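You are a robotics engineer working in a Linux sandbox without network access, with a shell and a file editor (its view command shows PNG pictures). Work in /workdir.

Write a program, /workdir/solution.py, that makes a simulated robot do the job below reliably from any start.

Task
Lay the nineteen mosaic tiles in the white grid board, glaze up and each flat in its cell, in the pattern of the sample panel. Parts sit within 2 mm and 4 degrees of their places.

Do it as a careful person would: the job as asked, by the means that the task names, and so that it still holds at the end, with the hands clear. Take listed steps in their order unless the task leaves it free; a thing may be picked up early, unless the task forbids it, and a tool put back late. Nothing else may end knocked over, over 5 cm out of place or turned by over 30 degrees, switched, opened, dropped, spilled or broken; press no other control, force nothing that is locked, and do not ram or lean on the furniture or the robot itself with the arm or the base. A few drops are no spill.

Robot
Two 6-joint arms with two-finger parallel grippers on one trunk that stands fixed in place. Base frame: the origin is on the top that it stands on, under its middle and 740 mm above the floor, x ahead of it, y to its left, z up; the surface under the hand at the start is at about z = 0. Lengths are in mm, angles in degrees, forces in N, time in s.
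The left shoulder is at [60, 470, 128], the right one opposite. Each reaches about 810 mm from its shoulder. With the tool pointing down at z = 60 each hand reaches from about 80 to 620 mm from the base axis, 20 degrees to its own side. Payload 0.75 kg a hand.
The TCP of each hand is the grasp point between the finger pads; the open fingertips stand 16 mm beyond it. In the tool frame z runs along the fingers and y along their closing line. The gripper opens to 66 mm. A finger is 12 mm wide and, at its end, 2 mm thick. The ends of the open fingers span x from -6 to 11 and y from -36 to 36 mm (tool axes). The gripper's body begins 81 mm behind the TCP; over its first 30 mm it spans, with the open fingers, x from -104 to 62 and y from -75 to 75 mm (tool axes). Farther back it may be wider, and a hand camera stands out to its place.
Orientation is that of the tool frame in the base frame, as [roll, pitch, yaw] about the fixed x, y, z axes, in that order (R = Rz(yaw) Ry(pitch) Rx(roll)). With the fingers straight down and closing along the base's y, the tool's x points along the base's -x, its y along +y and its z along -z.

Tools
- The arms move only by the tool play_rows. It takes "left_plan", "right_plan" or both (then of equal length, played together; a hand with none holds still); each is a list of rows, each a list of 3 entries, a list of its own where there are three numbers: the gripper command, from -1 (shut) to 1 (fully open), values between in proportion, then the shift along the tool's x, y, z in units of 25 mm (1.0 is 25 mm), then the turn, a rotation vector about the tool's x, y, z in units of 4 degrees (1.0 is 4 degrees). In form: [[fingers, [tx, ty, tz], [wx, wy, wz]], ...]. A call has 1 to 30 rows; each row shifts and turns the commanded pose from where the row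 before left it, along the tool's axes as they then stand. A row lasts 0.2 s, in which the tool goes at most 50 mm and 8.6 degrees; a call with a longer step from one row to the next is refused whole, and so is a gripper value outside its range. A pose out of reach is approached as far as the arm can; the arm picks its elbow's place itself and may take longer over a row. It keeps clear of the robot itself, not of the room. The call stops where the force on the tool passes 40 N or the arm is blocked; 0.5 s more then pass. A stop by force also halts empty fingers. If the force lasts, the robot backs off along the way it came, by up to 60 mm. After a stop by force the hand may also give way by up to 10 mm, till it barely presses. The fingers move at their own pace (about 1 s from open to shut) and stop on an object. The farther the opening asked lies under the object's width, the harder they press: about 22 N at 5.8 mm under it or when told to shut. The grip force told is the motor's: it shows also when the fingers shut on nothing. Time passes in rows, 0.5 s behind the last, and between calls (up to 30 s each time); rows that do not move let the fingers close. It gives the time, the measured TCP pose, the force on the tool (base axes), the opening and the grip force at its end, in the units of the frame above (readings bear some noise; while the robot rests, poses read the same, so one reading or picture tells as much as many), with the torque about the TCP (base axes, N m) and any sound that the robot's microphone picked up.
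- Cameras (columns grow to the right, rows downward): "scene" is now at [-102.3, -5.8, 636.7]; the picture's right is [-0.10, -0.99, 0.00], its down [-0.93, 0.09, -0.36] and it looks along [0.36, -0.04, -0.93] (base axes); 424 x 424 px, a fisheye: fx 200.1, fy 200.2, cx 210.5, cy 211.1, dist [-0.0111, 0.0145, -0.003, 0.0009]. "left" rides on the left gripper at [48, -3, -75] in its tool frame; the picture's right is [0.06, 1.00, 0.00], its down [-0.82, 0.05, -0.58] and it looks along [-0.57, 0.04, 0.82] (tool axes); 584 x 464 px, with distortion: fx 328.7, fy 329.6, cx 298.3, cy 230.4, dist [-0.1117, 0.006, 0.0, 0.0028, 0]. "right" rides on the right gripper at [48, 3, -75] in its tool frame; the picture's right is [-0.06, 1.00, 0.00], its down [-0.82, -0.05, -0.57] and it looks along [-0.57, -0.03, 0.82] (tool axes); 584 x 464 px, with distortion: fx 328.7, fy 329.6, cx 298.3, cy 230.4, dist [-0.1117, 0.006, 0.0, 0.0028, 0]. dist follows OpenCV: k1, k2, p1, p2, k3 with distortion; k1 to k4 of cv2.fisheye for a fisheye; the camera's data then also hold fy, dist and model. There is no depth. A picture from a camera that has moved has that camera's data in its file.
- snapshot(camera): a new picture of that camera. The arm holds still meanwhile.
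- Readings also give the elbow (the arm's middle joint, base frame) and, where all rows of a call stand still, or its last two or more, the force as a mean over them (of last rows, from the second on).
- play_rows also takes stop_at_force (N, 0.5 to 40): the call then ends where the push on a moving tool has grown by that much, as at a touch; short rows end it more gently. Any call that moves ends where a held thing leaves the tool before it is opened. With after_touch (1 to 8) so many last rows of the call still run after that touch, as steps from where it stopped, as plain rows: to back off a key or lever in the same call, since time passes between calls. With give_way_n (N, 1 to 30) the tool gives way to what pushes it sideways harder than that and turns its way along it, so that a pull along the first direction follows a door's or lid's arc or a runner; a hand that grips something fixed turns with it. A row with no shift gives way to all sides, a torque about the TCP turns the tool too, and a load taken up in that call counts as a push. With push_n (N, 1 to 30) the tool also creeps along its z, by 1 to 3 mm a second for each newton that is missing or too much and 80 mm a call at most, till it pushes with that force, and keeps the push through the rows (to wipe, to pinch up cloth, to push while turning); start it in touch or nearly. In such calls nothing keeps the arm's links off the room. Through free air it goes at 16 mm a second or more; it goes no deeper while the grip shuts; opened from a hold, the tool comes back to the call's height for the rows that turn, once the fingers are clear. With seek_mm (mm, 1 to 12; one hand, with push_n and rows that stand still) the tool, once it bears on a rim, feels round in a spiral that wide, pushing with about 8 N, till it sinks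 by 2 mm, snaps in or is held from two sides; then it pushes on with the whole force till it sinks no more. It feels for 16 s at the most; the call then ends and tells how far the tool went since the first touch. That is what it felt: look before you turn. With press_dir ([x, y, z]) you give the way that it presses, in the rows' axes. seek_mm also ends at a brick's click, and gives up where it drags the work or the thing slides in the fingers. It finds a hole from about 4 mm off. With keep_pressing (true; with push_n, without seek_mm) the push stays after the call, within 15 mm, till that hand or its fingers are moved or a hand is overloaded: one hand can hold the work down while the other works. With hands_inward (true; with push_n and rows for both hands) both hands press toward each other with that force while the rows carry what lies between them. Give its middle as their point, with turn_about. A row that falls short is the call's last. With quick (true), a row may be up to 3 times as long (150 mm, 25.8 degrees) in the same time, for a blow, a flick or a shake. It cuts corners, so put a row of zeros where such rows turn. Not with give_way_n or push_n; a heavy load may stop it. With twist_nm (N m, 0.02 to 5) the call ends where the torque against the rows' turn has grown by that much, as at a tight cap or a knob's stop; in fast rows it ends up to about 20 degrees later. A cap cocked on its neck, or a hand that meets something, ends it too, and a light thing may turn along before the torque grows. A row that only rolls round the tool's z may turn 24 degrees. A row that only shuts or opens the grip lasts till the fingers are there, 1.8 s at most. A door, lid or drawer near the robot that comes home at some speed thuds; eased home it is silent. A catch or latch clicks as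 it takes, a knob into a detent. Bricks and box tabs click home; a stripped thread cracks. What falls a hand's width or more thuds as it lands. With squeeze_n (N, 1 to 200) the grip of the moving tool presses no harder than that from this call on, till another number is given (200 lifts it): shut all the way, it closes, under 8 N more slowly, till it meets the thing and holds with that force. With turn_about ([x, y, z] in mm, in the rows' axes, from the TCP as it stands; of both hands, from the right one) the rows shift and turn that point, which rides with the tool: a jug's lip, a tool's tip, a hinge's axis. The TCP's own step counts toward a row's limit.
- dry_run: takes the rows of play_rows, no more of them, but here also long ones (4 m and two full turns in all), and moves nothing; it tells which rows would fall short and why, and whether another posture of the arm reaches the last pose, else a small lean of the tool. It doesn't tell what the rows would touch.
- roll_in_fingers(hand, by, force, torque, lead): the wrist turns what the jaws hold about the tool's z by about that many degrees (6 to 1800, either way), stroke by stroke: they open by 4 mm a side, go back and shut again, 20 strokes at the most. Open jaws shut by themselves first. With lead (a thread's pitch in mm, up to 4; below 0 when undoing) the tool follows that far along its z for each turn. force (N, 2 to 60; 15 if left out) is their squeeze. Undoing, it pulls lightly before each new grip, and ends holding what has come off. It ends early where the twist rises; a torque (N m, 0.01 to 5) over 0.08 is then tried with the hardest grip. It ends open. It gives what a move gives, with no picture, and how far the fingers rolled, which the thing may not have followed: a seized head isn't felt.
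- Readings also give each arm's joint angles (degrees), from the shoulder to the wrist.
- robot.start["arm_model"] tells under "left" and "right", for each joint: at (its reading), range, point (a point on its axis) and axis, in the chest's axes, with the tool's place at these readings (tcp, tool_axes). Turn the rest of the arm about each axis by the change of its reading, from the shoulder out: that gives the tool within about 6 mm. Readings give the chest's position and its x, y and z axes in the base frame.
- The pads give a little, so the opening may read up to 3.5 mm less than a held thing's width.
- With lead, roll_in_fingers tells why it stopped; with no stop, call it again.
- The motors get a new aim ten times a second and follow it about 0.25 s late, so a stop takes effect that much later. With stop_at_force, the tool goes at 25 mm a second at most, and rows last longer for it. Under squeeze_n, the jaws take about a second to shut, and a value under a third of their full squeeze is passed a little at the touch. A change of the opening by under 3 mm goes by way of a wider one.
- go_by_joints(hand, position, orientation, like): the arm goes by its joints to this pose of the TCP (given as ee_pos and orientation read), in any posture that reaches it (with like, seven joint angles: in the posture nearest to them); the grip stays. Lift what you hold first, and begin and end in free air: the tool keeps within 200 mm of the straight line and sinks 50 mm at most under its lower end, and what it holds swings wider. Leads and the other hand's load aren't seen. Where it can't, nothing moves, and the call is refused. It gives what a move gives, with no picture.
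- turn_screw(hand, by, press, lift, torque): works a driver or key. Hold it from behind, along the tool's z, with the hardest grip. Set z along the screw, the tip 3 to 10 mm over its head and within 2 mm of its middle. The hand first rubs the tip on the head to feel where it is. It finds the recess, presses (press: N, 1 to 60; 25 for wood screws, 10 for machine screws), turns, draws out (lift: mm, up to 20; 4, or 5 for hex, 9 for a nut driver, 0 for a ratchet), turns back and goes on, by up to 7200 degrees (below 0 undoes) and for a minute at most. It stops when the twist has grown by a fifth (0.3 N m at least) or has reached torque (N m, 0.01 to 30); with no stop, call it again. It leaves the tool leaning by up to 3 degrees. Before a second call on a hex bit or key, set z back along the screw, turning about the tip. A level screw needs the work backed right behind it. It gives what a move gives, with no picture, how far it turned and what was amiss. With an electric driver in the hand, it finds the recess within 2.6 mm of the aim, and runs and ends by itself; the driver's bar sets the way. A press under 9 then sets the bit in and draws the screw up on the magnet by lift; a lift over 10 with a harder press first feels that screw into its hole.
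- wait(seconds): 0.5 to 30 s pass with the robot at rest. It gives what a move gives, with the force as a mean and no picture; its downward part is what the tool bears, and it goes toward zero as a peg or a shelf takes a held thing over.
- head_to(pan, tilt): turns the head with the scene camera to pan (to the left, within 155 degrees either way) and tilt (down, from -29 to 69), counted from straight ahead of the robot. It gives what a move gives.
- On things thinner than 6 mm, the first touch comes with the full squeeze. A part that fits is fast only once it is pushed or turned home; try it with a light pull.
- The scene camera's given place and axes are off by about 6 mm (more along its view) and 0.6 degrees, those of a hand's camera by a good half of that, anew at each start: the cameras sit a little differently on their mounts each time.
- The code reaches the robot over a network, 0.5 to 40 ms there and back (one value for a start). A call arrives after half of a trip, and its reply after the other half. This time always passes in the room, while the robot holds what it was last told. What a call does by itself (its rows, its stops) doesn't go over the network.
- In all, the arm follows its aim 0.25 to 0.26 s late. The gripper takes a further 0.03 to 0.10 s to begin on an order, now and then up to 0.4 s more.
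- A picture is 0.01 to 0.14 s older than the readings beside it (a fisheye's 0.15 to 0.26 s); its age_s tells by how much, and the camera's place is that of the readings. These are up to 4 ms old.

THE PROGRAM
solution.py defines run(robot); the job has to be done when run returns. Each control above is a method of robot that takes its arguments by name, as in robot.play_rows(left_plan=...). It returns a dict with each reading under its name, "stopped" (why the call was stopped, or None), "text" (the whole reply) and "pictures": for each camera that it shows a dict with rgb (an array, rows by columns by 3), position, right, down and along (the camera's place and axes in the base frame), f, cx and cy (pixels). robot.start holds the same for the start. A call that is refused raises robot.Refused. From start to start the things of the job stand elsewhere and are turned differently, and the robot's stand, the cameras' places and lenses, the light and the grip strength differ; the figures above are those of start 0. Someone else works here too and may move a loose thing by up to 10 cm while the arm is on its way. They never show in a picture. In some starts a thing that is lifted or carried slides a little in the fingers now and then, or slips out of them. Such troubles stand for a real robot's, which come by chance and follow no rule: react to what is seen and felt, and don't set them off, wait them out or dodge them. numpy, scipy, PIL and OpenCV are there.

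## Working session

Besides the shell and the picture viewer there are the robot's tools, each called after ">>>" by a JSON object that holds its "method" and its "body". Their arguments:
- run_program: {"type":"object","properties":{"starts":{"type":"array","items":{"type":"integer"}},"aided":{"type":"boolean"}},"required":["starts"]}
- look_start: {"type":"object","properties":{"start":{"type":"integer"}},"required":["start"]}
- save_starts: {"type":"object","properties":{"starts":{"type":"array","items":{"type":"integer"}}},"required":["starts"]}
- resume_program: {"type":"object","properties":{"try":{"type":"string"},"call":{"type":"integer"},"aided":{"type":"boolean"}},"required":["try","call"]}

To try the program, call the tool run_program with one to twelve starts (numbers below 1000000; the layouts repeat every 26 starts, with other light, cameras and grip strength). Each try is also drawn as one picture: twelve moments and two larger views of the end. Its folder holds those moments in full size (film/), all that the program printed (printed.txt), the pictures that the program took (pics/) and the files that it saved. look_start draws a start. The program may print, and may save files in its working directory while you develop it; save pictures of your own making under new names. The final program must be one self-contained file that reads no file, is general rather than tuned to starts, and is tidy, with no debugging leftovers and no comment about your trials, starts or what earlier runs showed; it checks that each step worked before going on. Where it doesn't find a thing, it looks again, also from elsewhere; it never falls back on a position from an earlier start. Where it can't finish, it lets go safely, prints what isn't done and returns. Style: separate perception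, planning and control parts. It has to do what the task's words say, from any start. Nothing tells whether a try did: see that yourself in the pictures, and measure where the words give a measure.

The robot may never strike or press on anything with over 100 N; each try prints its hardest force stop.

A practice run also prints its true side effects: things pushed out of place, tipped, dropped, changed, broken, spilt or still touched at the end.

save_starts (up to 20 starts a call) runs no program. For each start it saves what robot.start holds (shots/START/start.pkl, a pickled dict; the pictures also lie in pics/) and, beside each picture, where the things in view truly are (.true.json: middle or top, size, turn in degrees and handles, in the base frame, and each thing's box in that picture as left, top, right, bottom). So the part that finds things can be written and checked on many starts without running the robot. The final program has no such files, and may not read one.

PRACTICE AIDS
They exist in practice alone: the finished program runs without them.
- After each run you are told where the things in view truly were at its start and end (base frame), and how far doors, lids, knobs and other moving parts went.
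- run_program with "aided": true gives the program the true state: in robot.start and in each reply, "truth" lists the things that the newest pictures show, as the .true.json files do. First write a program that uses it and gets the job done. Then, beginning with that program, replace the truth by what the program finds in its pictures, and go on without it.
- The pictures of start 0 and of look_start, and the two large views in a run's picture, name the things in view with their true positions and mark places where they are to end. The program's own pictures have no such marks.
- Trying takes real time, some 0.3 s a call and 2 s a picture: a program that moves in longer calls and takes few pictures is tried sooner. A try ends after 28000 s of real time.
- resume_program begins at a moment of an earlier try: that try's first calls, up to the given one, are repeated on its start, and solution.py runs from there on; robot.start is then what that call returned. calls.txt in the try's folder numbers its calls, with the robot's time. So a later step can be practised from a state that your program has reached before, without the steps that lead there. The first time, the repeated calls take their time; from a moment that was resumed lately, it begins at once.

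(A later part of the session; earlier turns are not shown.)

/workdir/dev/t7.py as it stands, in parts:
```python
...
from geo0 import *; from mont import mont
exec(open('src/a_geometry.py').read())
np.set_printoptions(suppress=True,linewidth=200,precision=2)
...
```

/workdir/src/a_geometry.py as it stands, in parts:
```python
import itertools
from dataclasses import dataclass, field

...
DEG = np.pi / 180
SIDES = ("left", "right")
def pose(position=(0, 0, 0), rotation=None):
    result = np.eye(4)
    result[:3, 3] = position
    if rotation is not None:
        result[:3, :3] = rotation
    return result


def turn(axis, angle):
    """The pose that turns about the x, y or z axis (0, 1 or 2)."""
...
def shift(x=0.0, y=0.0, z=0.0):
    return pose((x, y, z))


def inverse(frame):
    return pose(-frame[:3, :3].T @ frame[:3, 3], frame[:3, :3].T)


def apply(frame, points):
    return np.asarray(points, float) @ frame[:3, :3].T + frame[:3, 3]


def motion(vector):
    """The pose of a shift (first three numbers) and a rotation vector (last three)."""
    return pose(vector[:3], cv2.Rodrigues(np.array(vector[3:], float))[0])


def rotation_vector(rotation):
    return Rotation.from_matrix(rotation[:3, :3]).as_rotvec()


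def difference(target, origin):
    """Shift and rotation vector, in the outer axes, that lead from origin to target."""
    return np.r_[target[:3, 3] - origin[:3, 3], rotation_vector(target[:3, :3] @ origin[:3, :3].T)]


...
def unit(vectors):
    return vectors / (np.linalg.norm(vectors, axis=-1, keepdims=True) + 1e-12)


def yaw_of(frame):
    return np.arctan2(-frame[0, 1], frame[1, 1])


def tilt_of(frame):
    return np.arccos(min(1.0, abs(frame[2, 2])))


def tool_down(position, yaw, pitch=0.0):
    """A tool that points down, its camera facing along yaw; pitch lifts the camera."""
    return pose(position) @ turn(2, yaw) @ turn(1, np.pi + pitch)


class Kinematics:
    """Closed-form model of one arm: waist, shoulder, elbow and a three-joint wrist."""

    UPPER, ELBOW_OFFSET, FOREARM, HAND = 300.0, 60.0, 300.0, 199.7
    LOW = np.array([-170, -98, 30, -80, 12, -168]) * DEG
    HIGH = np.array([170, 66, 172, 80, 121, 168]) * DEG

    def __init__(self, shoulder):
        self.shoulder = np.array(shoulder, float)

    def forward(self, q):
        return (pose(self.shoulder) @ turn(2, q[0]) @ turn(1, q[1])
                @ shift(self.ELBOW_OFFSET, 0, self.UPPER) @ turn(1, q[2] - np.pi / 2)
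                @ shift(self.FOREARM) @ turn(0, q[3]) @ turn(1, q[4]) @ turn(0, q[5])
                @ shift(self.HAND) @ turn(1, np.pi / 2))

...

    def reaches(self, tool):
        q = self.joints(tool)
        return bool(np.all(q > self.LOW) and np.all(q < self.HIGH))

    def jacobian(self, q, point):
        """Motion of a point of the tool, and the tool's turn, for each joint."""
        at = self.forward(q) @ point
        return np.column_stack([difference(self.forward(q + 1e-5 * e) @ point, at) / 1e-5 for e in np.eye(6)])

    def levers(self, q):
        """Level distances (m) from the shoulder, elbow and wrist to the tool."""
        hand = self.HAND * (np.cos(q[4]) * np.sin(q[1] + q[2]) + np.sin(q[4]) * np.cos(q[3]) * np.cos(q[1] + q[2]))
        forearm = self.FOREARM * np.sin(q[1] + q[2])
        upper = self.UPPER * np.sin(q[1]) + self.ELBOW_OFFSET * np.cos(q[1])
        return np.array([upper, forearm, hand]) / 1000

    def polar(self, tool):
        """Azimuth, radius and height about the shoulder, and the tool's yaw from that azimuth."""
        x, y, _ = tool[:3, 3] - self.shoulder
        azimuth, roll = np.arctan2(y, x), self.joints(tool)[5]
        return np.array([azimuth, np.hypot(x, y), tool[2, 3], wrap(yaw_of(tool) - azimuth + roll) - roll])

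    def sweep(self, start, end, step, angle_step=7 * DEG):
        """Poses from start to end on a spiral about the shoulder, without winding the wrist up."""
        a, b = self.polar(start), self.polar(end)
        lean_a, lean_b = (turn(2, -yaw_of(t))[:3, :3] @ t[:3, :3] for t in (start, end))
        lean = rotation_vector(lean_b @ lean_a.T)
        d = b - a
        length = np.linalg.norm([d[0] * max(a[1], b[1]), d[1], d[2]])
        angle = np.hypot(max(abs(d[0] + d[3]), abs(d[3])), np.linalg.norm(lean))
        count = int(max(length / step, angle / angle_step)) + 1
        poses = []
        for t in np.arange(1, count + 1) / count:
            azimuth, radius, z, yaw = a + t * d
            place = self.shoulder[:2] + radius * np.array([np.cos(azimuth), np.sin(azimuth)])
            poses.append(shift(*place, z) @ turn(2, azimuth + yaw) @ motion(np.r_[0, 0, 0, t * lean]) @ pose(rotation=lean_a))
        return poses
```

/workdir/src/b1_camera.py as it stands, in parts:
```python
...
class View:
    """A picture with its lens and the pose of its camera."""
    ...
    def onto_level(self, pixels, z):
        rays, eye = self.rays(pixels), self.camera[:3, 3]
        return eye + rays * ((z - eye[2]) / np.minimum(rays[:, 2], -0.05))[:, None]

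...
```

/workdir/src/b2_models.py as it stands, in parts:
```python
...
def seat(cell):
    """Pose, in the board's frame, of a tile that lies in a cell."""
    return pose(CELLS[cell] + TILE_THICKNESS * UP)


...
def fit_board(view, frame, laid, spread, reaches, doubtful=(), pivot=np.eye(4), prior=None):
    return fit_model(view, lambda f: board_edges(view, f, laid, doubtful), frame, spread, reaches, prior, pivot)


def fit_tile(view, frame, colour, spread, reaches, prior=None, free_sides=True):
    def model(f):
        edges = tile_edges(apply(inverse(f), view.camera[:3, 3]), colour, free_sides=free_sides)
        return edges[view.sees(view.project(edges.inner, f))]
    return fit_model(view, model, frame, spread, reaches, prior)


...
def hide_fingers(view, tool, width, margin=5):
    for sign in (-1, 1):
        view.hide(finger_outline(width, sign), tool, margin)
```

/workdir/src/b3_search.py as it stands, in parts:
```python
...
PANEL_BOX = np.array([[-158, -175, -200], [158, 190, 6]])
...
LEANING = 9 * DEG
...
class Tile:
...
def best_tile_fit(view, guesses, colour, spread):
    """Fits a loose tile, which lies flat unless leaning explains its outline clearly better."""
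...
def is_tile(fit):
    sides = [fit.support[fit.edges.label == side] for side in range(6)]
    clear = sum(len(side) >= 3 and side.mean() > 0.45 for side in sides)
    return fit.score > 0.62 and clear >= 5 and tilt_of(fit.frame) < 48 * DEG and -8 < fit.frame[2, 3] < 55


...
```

```bash
cd /workdir && python3 - <<'E'
import re
s=open('src/a_geometry.py').read()
old=s[s.index("    def sweep(self"):]
new='''    def from_polar(self, azimuth, radius, z, yaw):
        return shift(*self.shoulder[:2]) @ turn(2, azimuth) @ shift(radius, 0, z) @ turn(2, yaw)

    def sweep(self, start, end, step, angle_step=6 * DEG):
        """Poses from start to end on a spiral about the shoulder, without winding the wrist up."""
        a, b = self.polar(start), self.polar(end)
        lean_a, lean_b = (turn(2, -yaw_of(t))[:3, :3] @ t[:3, :3] for t in (start, end))
        lean = rotation_vector(lean_b @ lean_a.T)
        d = b - a
        length = np.linalg.norm([d[0] * max(a[1], b[1]), d[1], d[2]])
        angle = np.hypot(max(abs(d[0] + d[3]), abs(d[3])), np.linalg.norm(lean))
        count = int(1.2 * max(length / step, angle / angle_step)) + 1
        shares = np.arange(1, count + 1) / count
        return [self.from_polar(*(a + t * d)) @ motion(np.r_[0, 0, 0, t * lean]) @ pose(rotation=lean_a)
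                for t in shares - 0.1 * np.sin(2 * np.pi * shares)]

    def elbow(self, q):
        return apply(pose(self.shoulder) @ turn(2, q[0]) @ turn(1, q[1]), (0, 0, self.UPPER))
'''
s=s.replace(old,new)
s=s.replace('''    def reaches(self, tool):
        q = self.joints(tool)
        return bool(np.all(q > self.LOW) and np.all(q < self.HIGH))
''','''    def leeway(self, q):
        """How far the joint that is nearest to its limit can still turn."""
        return min((q - self.LOW).min(), (self.HIGH - q).min())
''')
s=s.replace("LOW = np.array([-170, -98, 30, -80, 12, -168]) * DEG\n    HIGH = np.array([170, 66, 172, 80, 121, 168]) * DEG","LOW = np.array([-170, -98, 28, -80, 14, -166]) * DEG\n    HIGH = np.array([170, 66, 170, 80, 120, 166]) * DEG")
open('src/a_geometry.py','w').write(s)

s=open('src/b3_search.py').read()
s+='''

def refit_tile(view, frame, colour, spread):
    """Fits a loose tile near a known pose; None if it isn't there."""
    fit = best_tile_fit(view, [frame], colour, spread)
    return fit.frame if is_tile(fit) and np.linalg.norm(fit.frame[:3, 3] - frame[:3, 3]) < 3 * spread + 3 else None


def fit_held(view, tool, held, colour):
    """Pose of the tile in the fingers, which square it up but let it slide and swing; or None."""
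    def attempt(slide, swing, reaches):
        start = tool @ shift(*slide) @ held @ motion(np.r_[0, 0, 0, held[1, :3] * swing])
        return fit_tile(view, start, colour, [3, 3, 3, 0.1, 0.1, 0.04], reaches)

    fit = attempt((0, 0, 0), 0, (8, 5, 3, 3))
    if fit.score < 0.85:
        starts = itertools.product(((0, 0, 0), (-6, 0, 0), (6, 0, 0), (0, 0, 4)), (0, -0.25, 0.25))
        fit = max([fit] + [attempt(*start, (14, 8, 5, 3, 3)) for start in starts], key=lambda fit: fit.score)
    trace('held fit', round(fit.score, 2), len(fit.edges))
    return inverse(tool) @ fit.frame if fit.score > 0.6 and len(fit.edges) > 24 else None


def locate_board(view, guess, laid, radius, doubtful=()):
    """The board's exact pose, searched for within a radius of a guess; or None."""
    def attempt(start, rough):
        scale = view.focal[0] / (view.camera[2, 3] - BOARD_FLOOR) / 1.3
        spread = [rough] * 3 + [rough * 0.003 + 0.01] * 3
        reaches = np.geomspace(max(rough * scale, 4), 3, 5 if rough > 3 else 2)
        return fit_board(view, start, laid, spread, reaches, doubtful, pivot)

    def merit(fit):
        return (fit.support.sum() + 3) / (len(fit.edges) + 10)

    pivot = pose(apply(inverse(guess), view.onto_level([view.centre], BOARD_FLOOR)[0]) * [1, 1, 0])
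    fit = attempt(guess, 5)
    if fit.score < 0.8 or radius > 15:
        starts = [cell * 0.26 for cell in CELLS if np.linalg.norm(cell) * 0.26 <= max(radius, 15)]
        fit = max([fit] + [attempt(guess @ pose(start), 11) for start in starts], key=merit)
    for _ in range(3):
        rival = max((attempt(fit.frame @ pose(PITCH * flat), 1) for flat in FLATS), key=merit)
        if merit(rival) < merit(fit) + 0.02:
            break
        fit = rival
    fit = attempt(fit.frame, 2)
    offset = np.linalg.norm((fit.frame @ pivot)[:3, 3] - (guess @ pivot)[:3, 3])
    trace('board fit', round(fit.score, 2), len(fit.edges), 'rival', round(merit(rival) - merit(fit), 2), 'offset', round(offset, 1))
    return fit if fit.score > 0.62 and len(fit.edges) > 40 and offset < radius + 10 else None


def cell_is_empty(view, board, cell, laid):
    """Whether the picture shows the ribs all round a cell."""
    fit = fit_board(view, board, laid, [0.01] * 3 + [1e-5] * 3, (3,))
    own = (fit.edges.label == -1) & (np.linalg.norm(fit.edges.inner - CELLS[cell], axis=1) < 33)
    return own.sum() >= 4 and fit.support[own].mean() > 0.6


def seating(view, board, cell, colour):
    """The pose of a tile relative to its seat in a cell, and how well the picture bears that out."""
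    place = board @ seat(cell)
    fits = [fit_tile(view, place @ pose(start), colour, [3, 3, 1.5, 0.05, 0.05, 0.05], (7, 4, 3, 3), place, False)
            for start in (np.zeros(3), *(3 * FLATS + 1.5 * UP))]
    fit = max(fits, key=lambda fit: fit.score + 0.03 * (fit is fits[0]))
    return inverse(place) @ fit.frame, fit.score if len(fit.edges) > 30 else 0.0


def calibrate(sightings, board):
    """Each arm's joint errors, and the board's pose, from sightings of the board. A sighting is
    (side, kinematics, joints as read, pose of the tool in the board's frame)."""
    joint_spread = np.array([1.5, 0.8, 0.8, 3.0, 1.2, 3.0, 1.0, 1.0, 1.0]) * DEG
    spread = np.r_[joint_spread, joint_spread, 10, 10, 1.2 * DEG]
    noise = np.array([0.6] * 3 + [0.2 * DEG] * 3)

    def unpack(scaled):
        values = scaled * spread
        return dict(zip(SIDES, values[:18].reshape(2, 9))), board @ shift(*values[18:20]) @ turn(2, values[20])

    def residuals(scaled):
        errors, frame = unpack(scaled)
        return np.r_[np.ravel([difference(frame @ tool, kin.forward(q + kin.error(q, errors[side]))) / noise
                               for side, kin, q, tool in sightings]), scaled]

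    result = least_squares(residuals, np.zeros(len(spread)), loss="soft_l1", f_scale=2.0, xtol=1e-4, ftol=1e-4)
    return (*unpack(result.x), np.abs(result.fun[:-len(spread)]).max())
'''
open('src/b3_search.py','w').write(s)
s=open('src/a_geometry.py').read()
s=s.replace('''    def polar(self, tool):''','''    def error(self, q, terms):
        """True minus read joint angles, from six offsets and the give of three joints under gravity."""
        upper, forearm, hand = self.levers(q)
        give = terms[6:] * [upper + 0.6 * forearm + 0.3 * hand, forearm + 0.5 * hand, hand]
        return terms[:6] + [0, give[0], give[1], 0, give[2], 0]

    def polar(self, tool):''')
open('src/a_geometry.py','w').write(s)
E
cat > src/c_planning.py <<'E'


# ======================================================================
# Planning
# ======================================================================

GRIP_DEPTH = 5.5                  # of the fingertips under a tile's top
PITCHES = np.array([0, 10, -10, 20, -20, 30, -30]) * DEG
CARRY_HEIGHT = 60.0               # of the fingertips over the table
LOOK_BACK = 75.0
RELAY_COST = 7.0
RELAY_SPOTS = [shift(x, y, TILE_THICKNESS) for x in (-121, 121) for y in (-109, 109)]

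HAND_BOX = np.array([[-104, -75, -150], [70, 75, -78]])
HAND_POINTS = np.array([*itertools.product(*HAND_BOX.T), *itertools.product((-45, 45), (-45, 45), (-215,)),
                        (75, -22, -62), (75, 22, -62)])
FINGER_POINTS = np.array([(4, -38, 16), (4, 38, 16), (0, -58, -30), (0, 58, -30)])


def box_distance(points, box):
    beyond = np.maximum(box[0] - points, points - box[1])
    return np.linalg.norm(np.maximum(beyond, 0), axis=1) + np.minimum(beyond.max(1), 0)


def hexagon_distance(points, frame):
    return (apply(inverse(frame), points) @ FLATS.T).max(1) - TILE_RADIUS


def grip(flat, pitch):
    """The tool's pose, in a tile's frame, for a grip across a pair of flat sides."""
    return tool_down(-GRIP_DEPTH * UP, (flat * 60 - 90) * DEG, pitch) @ pose(-FINGERTIP)


def at_height(tool, height):
    return shift(z=height - apply(tool, FINGERTIP)[2]) @ tool


def lifted(tool):
    return at_height(tool, max(CARRY_HEIGHT, apply(tool, FINGERTIP)[2]))


@dataclass
class Move:
    cost: float
    side: str
    tile: Tile
    flat: int
    pitch: float
    cell: int = None              # None where the tile goes to a relay spot
    spot: np.ndarray = None       # where it goes, in the board's frame


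class Planner:
    """Chooses grips, poses and paths that the arms reach and that keep them clear of the room."""

    def __init__(self, kinematics, panel):
        self.kinematics, self.panel = kinematics, panel
        shoulders = np.array([kin.shoulder for kin in kinematics.values()])
        self.fence = np.array([[-300, shoulders[:, 1].min() - 135], [panel[0, 3] + 70, shoulders[:, 1].max() + 135]])
        posts = [(0, 0, z, 50) for z in range(0, 420, 35)]
        posts += [(x, y, z, 78) for x, y, _ in shoulders for z in range(0, 180, 35)]
        posts += [(*apply(panel, (x, y, 0)), 6) for x in PANEL_BOX[:, 0] for y in np.linspace(*PANEL_BOX[:, 1], 14)]
        self.posts = np.array(posts, float)

    def widen(self, place):
        """A thing that lies somewhere shows that there is room for a hand round it."""
        self.fence = np.array([np.minimum(self.fence[0], place[:2] - 112), np.maximum(self.fence[1], place[:2] + 112)])

    def clearance(self, kin, q, tool):
        hand = apply(tool, HAND_POINTS)
        points = np.r_[hand, apply(tool, FINGER_POINTS)]
        elbow = kin.elbow(q)[:2]
        return min(hand[:, 2].min() - 32,
                   np.min([points[:, :2] - self.fence[0], self.fence[1] - points[:, :2]]),
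                   np.min([elbow - self.fence[0], self.fence[1] - elbow]) - 40,
                   box_distance(apply(inverse(self.panel), points), PANEL_BOX).min(),
                   (box_distance(apply(inverse(tool), self.posts[:, :3]), HAND_BOX) - self.posts[:, 3]).min())

    def strain(self, side, *tools):
        """How awkward the worst of these poses is; infinite if one is out of reach or collides."""
        kin, worst = self.kinematics[side], 0.0
        for tool in tools:
            q = kin.joints(tool)
            leeway = kin.leeway(q)
            clearance = self.clearance(kin, q, tool) if leeway > 0 else -1
            if clearance < 0:
                return np.inf
            worst = max(worst, (max(35 - clearance, 0) / 16) ** 2 + max(1 - leeway / (14 * DEG), 0) ** 2 * 2)
        return worst

    def route(self, side, start, end, step=32):
        """Poses, one a row, that lead from start to end, drawing the hand in or out where needed."""
        kin, best = self.kinematics[side], (-np.inf, None)
        height = max(apply(t, FINGERTIP)[2] for t in (start, end))
        for radius in (None, 520, 440, 360, 290):
            stops = [start, end]
            if radius:
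                stops[1:1] = [at_height(kin.from_polar(polar[0], radius, 0, polar[3]) @ turn(1, np.pi), min(height, 150))
                              for polar in map(kin.polar, stops)]
            poses = [tool for a, b in zip(stops, stops[1:]) for tool in kin.sweep(a, b, step)]
            joints = [kin.joints(tool) for tool in [start] + poses]
            room = [self.clearance(kin, q, tool) for q, tool in zip(joints, [start] + poses)]
            leeway = [kin.leeway(q) for q in joints]
            if min(leeway) < min(leeway[0], leeway[-1], 0) - 2 * DEG:
                continue
            spare = min(room) - min(room[0], room[-1], 20)
            if spare > -3:
                return poses
            if spare > best[0] and min(room) > -8:
                best = spare, poses
        return best[1]

    def viewpoint(self, side, target, distance, swing=0.0):
        """A tool pose from which the hand camera looks down at a target, or None."""
        kin, best = self.kinematics[side], (np.inf, None)
        azimuth = np.arctan2(*(target - kin.shoulder)[1::-1])
        for yaw, pitch in itertools.product((0, 25, -25, 60, -60, 100, -100), (20, 10, 0, -10, -20)):
            tool = tool_down(target, azimuth + swing + yaw * DEG, pitch * DEG)
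            tool = tool @ shift(0.44 * distance - 48, 0, 75 - 0.9 * distance)
            cost = abs(yaw) / 50 + (20 - pitch) / 12
            if cost < best[0] and apply(tool, FINGERTIP)[2] > CARRY_HEIGHT - 1:
                cost += self.strain(side, tool)
                best = (cost, tool) if cost < best[0] else best
        return best[1]

    def calibration_poses(self, side, board, count=6):
        """Varied poses from which a hand's camera sees the board; the first has the widest view."""
        kin = self.kinematics[side]
        toward = unit((kin.shoulder - board[:3, 3]) * [1, 1, 0])
        first = self.viewpoint(side, board[:3, 3] + 40 * toward, 300)
        options = []
        for out, across, yaw, pitch, distance in itertools.product(
                (-20, 40, 80), (-60, 60), (-140, -70, 0, 70, 140), (-15, 0, 22), (190, 270)):
            target = board[:3, 3] + out * toward + across * np.cross(UP, toward)
            tool = tool_down(target, np.arctan2(-toward[1], -toward[0]) + yaw * DEG, pitch * DEG)
            tool = tool @ shift(0.5 * distance - 48, 0, 75 - 0.866 * distance)
            if apply(tool, FINGERTIP)[2] > CARRY_HEIGHT + 15 and self.strain(side, tool) < 0.5:
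                options.append(tool)
        chosen = [] if first is None else [first]
        weights = np.array([3, 2, 2, 2, 2, 0.6])
        while options and len(chosen) < count:
            gaps = [min((np.linalg.norm((kin.joints(a) - kin.joints(b)) * weights) for b in chosen), default=0)
                    for a in options]
            chosen.append(options.pop(int(np.argmax(gaps))))
        return chosen[:1] + sorted(chosen[1:], key=lambda tool: kin.joints(tool)[5])

    def pick_cost(self, side, tile, flat, pitch, others):
        tool = tile.frame @ grip(flat, pitch)
        cost = self.strain(side, tool, tool @ shift(z=-LOOK_BACK), lifted(tool))
        if np.isinf(cost):
            return cost
        tips = apply(tool, [FINGERTIP + [x, y, 0] for x in (-6, 6) for y in (-38, -30, 30, 38)])
        blocked = any(hexagon_distance(tips, other).min() < 2 and other[2, 3] > tips[:, 2].min() - 2 for other in others)
        clutter = tile.clutter[[flat, (flat + 3) % 6]].max() * (tilt_of(tile.frame) < LEANING and tile.place[2] < 21)
        failures = sum(abs(axis @ tool[:3, 1]) > 0.9 for axis in tile.setbacks)
        return cost + 12 * blocked + 6 * clutter + 8 * failures + 2 * abs(tool[2, 1]) + (tilt_of(tool) / (25 * DEG)) ** 2

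    def best_pick(self, side, tile, pitch, others):
        """Cost and flat side of the best grip on a tile at this pitch."""
        near = [f for f in others if f is not tile.frame and np.linalg.norm(f[:2, 3] - tile.place[:2]) < 80]
        return min((self.pick_cost(side, tile, flat, pitch, near), flat) for flat in range(6))

    def best_drop(self, side, place, held, others):
        """Cost and turn of the best way to lay a held tile at a place."""
        options = []
        for k in range(6):
            tool = place @ turn(2, k * 60 * DEG) @ inverse(held)
            cost = self.strain(side, tool, lifted(tool))
            beside = apply(tool, [FINGERTIP + [0, y, 0] for y in (-42, 42)])
            neighbours = sum(np.linalg.norm(beside[:, :2] - other[:2, 3], axis=1).min() < 32 for other in others)
            options.append((cost + 0.6 * neighbours + abs(self.kinematics[side].joints(tool)[5]) / 8, k * 60 * DEG))
        return min(options)

    def ways(self, tiles, place, others):
        """The moves that bring one of the tiles straight to a place."""
        for side, pitch in itertools.product(SIDES, PITCHES):
            drop = self.best_drop(side, place, inverse(grip(0, pitch)), others)[0]
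            drop += (pitch / ((14 if pitch < 0 else 18) * DEG)) ** 2
            for tile in tiles if drop < np.inf else ():
                cost, flat = self.best_pick(side, tile, pitch, others)
                if cost < np.inf:
                    yield Move(cost + drop + 2 * len(tile.setbacks) - tile.place[1] / 400, side, tile, flat, pitch)

    def free_spots(self, board, others):
        return [spot for spot in RELAY_SPOTS
                if all(np.linalg.norm((board @ spot)[:2, 3] - other[:2, 3]) > 62 for other in others)]

    def next_move(self, board, wanted, tiles, laid):
        """The next move, filling the board from left to right; wanted maps open cells to colours.
        Where no arm reaches both tile and cell, the tile goes by way of a corner of the board."""
        others = [tile.frame for tile in tiles] + [board @ seat(cell) for cell in laid]
        for cell in sorted(wanted, key=lambda cell: -(board @ seat(cell))[1, 3]):
            place = board @ seat(cell)
            fitting = [tile for tile in tiles if tile.colour == wanted[cell]]
            if any(np.linalg.norm(tile.place[:2] - place[:2, 3]) < 54 for tile in tiles):
                continue
            moves = [replace(move, cell=cell, spot=seat(cell)) for move in self.ways(fitting, place, others)]
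            if fitting and min((move.cost for move in moves), default=np.inf) > RELAY_COST:
                for spot in self.free_spots(board, others):
                    relayed = Tile(board @ spot, wanted[cell], 0, np.zeros(6))
                    onward = min((move.cost for move in self.ways([relayed], place, others)), default=np.inf)
                    if onward < np.inf:
                        moves += [replace(move, cost=move.cost + onward + RELAY_COST, spot=spot)
                                  for move in self.ways(fitting, relayed.frame, others)]
            if moves:
                return min(moves, key=lambda move: move.cost)
        return None

    def clearing_move(self, board, tile, tiles, laid):
        """A move that takes a stray tile off the cells to a corner of the board."""
        others = [other.frame for other in tiles] + [board @ seat(cell) for cell in laid]
        moves = [replace(move, spot=spot) for spot in self.free_spots(board, others)
                 for move in self.ways([tile], board @ spot, others)]
        return min(moves, key=lambda move: move.cost, default=None)
E
sed -i 's/from dataclasses import dataclass, field/from dataclasses import dataclass, field, replace/' src/a_geometry.py
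cat > src/d_control.py <<'E'


# ======================================================================
# Control
# ======================================================================

class Setback(Exception):
    """A step didn't work; the job goes on from a fresh look."""


class Arm:
    """One arm with its gripper and camera. Poses are true ones: the calibrated errors of the
    readings, the arm's sag and the friction of its joints are made up for here."""

    FULL_OPENING = 66.0
    JITTER = 0.11 * DEG
    JOINT_SETS = [list(s) for n in range(1, 7) for s in itertools.combinations(range(6), n)]

    def __init__(self, robot, side):
        self.robot, self.side = robot, side
        shoulder = np.add(robot.start["arm_model"][side]["point"][1], robot.start["chest position"])
        self.kin = Kinematics(np.round(shoulder))
        self.take(robot.start)
        self.given_mount = inverse(self.reading) @ View(robot.start["pictures"][side]).camera
        self.mount = self.given_mount
        self.errors = np.zeros(9)
        self.cast = np.ones(3)
        self.aim = self.reading
        self.opening = self.FULL_OPENING
        self.trim = np.zeros((2, 6))
        self.heading = np.zeros(6)

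    def take(self, reply):
        rotation = Rotation.from_euler("xyz", reply[self.side + "_orientation"], degrees=True)
        self.reading = pose(reply[self.side + "_ee_pos"], rotation.as_matrix())
        self.width = reply[self.side + "_gripper_width"]

    @property
    def q(self):
        """The joint angles as read."""
        return self.kin.joints(self.reading)

    @property
    def tool(self):
        return self.kin.forward(self.q + self.kin.error(self.q, self.errors))

    def joints_for(self, tool):
        q = self.kin.joints(tool)
        return q - self.kin.error(q - self.errors[:6], self.errors)

    def look(self):
        view = View(self.robot.snapshot(camera=self.side)["pictures"][self.side])
        self.reading = view.camera @ inverse(self.given_mount)
        view.camera = self.tool @ self.mount
        hide_fingers(view, self.tool, self.width)
        trace('look', self, view)
        return view

    def lead(self, q):
        """How far each joint's aim must lie from q to get there, going the way it is heading."""
        upper, forearm, hand = self.kin.levers(q)
        sag = np.array([0, 5.0 * upper + 5.3 * (forearm + 0.3 * hand) - 1.05, 0.35 + 1.3 * hand, 0, 0, 0])
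        friction = np.array([0.2, 0.85 + 1.3 * max(upper, -0.1), 0.48, 0.18, 0.18, 0.18])
        trim = self.trim.mean(0) + self.heading * (self.trim[1] - self.trim[0]) / 2
        return (self.heading * friction - sag) * DEG + trim

    def anchor(self, aim):
        """Goes by the joints to a pose in free air, after which the commanded pose is known for sure."""
        angles = Rotation.from_matrix(aim[:3, :3]).as_euler("xyz", degrees=True)
        like = np.degrees(np.insert(self.kin.joints(aim), 2, 0))
        trace('anchor', self.side, like)
        self.take(self.robot.go_by_joints(hand=self.side, position=aim[:3, 3].tolist(), orientation=angles.tolist()))
        self.aim = aim

    def play(self, aims):
        rows, fingers = [], 2 * self.opening / self.FULL_OPENING - 1
        for aim in aims:
            origin, step = self.aim, inverse(self.aim) @ aim
            vector = np.r_[step[:3, 3], rotation_vector(step)]
            parts = int(max(np.linalg.norm(vector[:3]) / 48, np.linalg.norm(vector[3:]) / (8.4 * DEG))) + 1
            for k in range(1, parts + 1):
                step = inverse(self.aim) @ origin @ motion(vector * k / parts)
                rows.append([fingers, (step[:3, 3] / 25).tolist(), (rotation_vector(step) / (4 * DEG)).tolist()])
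                self.aim = origin @ motion(vector * k / parts)
        for k in range(0, len(rows), 30):
            reply = self.robot.play_rows(**{self.side + "_plan": rows[k:k + 30]})
            self.take(reply)
            trace('reply', reply)
            if reply["stopped"]:
                self.resync()
                raise Setback(f"the {self.side} arm was stopped: {reply['stopped']}")
        if np.abs(self.kin.joints(self.aim) - self.q - self.lead(self.q)).max() > 4 * DEG:
            self.resync()
            raise Setback(f"the {self.side} arm fell short of its aim")

    def resync(self):
        """After a stop the commanded pose is unknown: rises a little if low, and sets it anew."""
        fingers = 2 * self.opening / self.FULL_OPENING - 1
        rise = np.clip(CARRY_HEIGHT - apply(self.tool, FINGERTIP)[2], 0, 45)
        row = [fingers, (self.reading[2, :3] * rise / 3 / 25).tolist(), [0, 0, 0]]
        self.take(self.robot.play_rows(**{self.side + "_plan": [row] * 3}))
        self.heading, self.trim = np.zeros(6), np.zeros((2, 6))
        self.anchor(self.kin.forward(self.q + self.lead(self.q)))

    def follow(self, poses):
        """Goes through the poses, one a row."""
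        start = q = self.q
        aims = []
        for tool in poses:
            following = self.joints_for(tool)
            self.heading = np.where(abs(following - q) > 0.04 * DEG, np.sign(following - q), self.heading)
            q = following
            aims.append(self.kin.forward(q + self.lead(q)))
        self.play(aims + aims[-1:])
        trace('move', self, start, q, 'follow')

    def glide(self, target, step=8.0):
        """Goes to a nearby pose in a straight line."""
        start = self.tool
        way = difference(target, start)
        count = int(max(np.linalg.norm(way[:3]) / step, np.linalg.norm(way[3:]) / (3 * DEG))) + 1
        self.follow([pose(start[:3, 3] + t * way[:3], motion(t * way)[:3, :3] @ start[:3, :3])
                     for t in np.arange(1, count + 1) / count])

    def settle(self, target, point, tolerance, tries=8):
        """Corrects the pose of a point of the tool with the joints that disturb it least. The tolerance is
        for level offset, height, tilt and yaw; returns the miss that is left, in tolerances."""
        tolerance = np.array(tolerance)[[0, 0, 1, 2, 2, 3]]
        for attempt in range(tries + 1):
            error = difference(target @ point, self.tool @ point) / tolerance
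            miss = max(np.hypot(*error[:2]), abs(error[2]), np.hypot(*error[3:5]), abs(error[5]))
            if miss <= 1 or attempt == tries:
                trace('settled', attempt, round(miss, 2), error * tolerance * [1, 1, 1, 57.3, 57.3, 57.3])
                return miss
            q = self.q
            effect = self.kin.jacobian(self.kin.joints(self.tool), point) / tolerance[:, None]
            best, step = np.inf, None
            for joints in self.JOINT_SETS:
                columns = effect[:, joints]
                change = np.linalg.lstsq(columns, error, rcond=None)[0]
                cost = np.sum((columns @ change - error) ** 2) + np.sum((columns * self.JITTER) ** 2)
                if cost < best:
                    best, step = cost, np.zeros(6)
                    step[joints] = change
            step *= min(1, 4 * DEG / (abs(step).max() + 1e-9))
            self.heading = np.sign(step)
            self.play([self.kin.forward(q + step + self.lead(q + step))])
            trace('move', self, q, q + step, 'settle')
            self.learn(q)

    def learn(self, start):
        """Adjusts the leads of the joints that were just driven to what they showed."""
        miss = self.kin.joints(self.aim) - self.q - self.lead(self.q)
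        moved = (self.q - start) * self.heading > 0.05 * DEG
        for j in np.flatnonzero(self.heading):
            if moved[j] or miss[j] * self.heading[j] > 0:
                way = int(self.heading[j] > 0)
                self.trim[way, j] += 0.4 * miss[j]
                self.trim[1 - way, j] += 0.2 * miss[j]
        self.trim = np.clip(self.trim, -0.8 * DEG, 0.8 * DEG)

    def open_to(self, opening):
        self.opening = opening
        self.play([self.aim])
        trace('opening', opening, self.width)

    @property
    def holds_tile(self):
        return self.opening == 0 and 2 * TILE_RADIUS - 6 < self.width < 2 * TILE_RADIUS + 2.5
E
```

```text
(no output)
```

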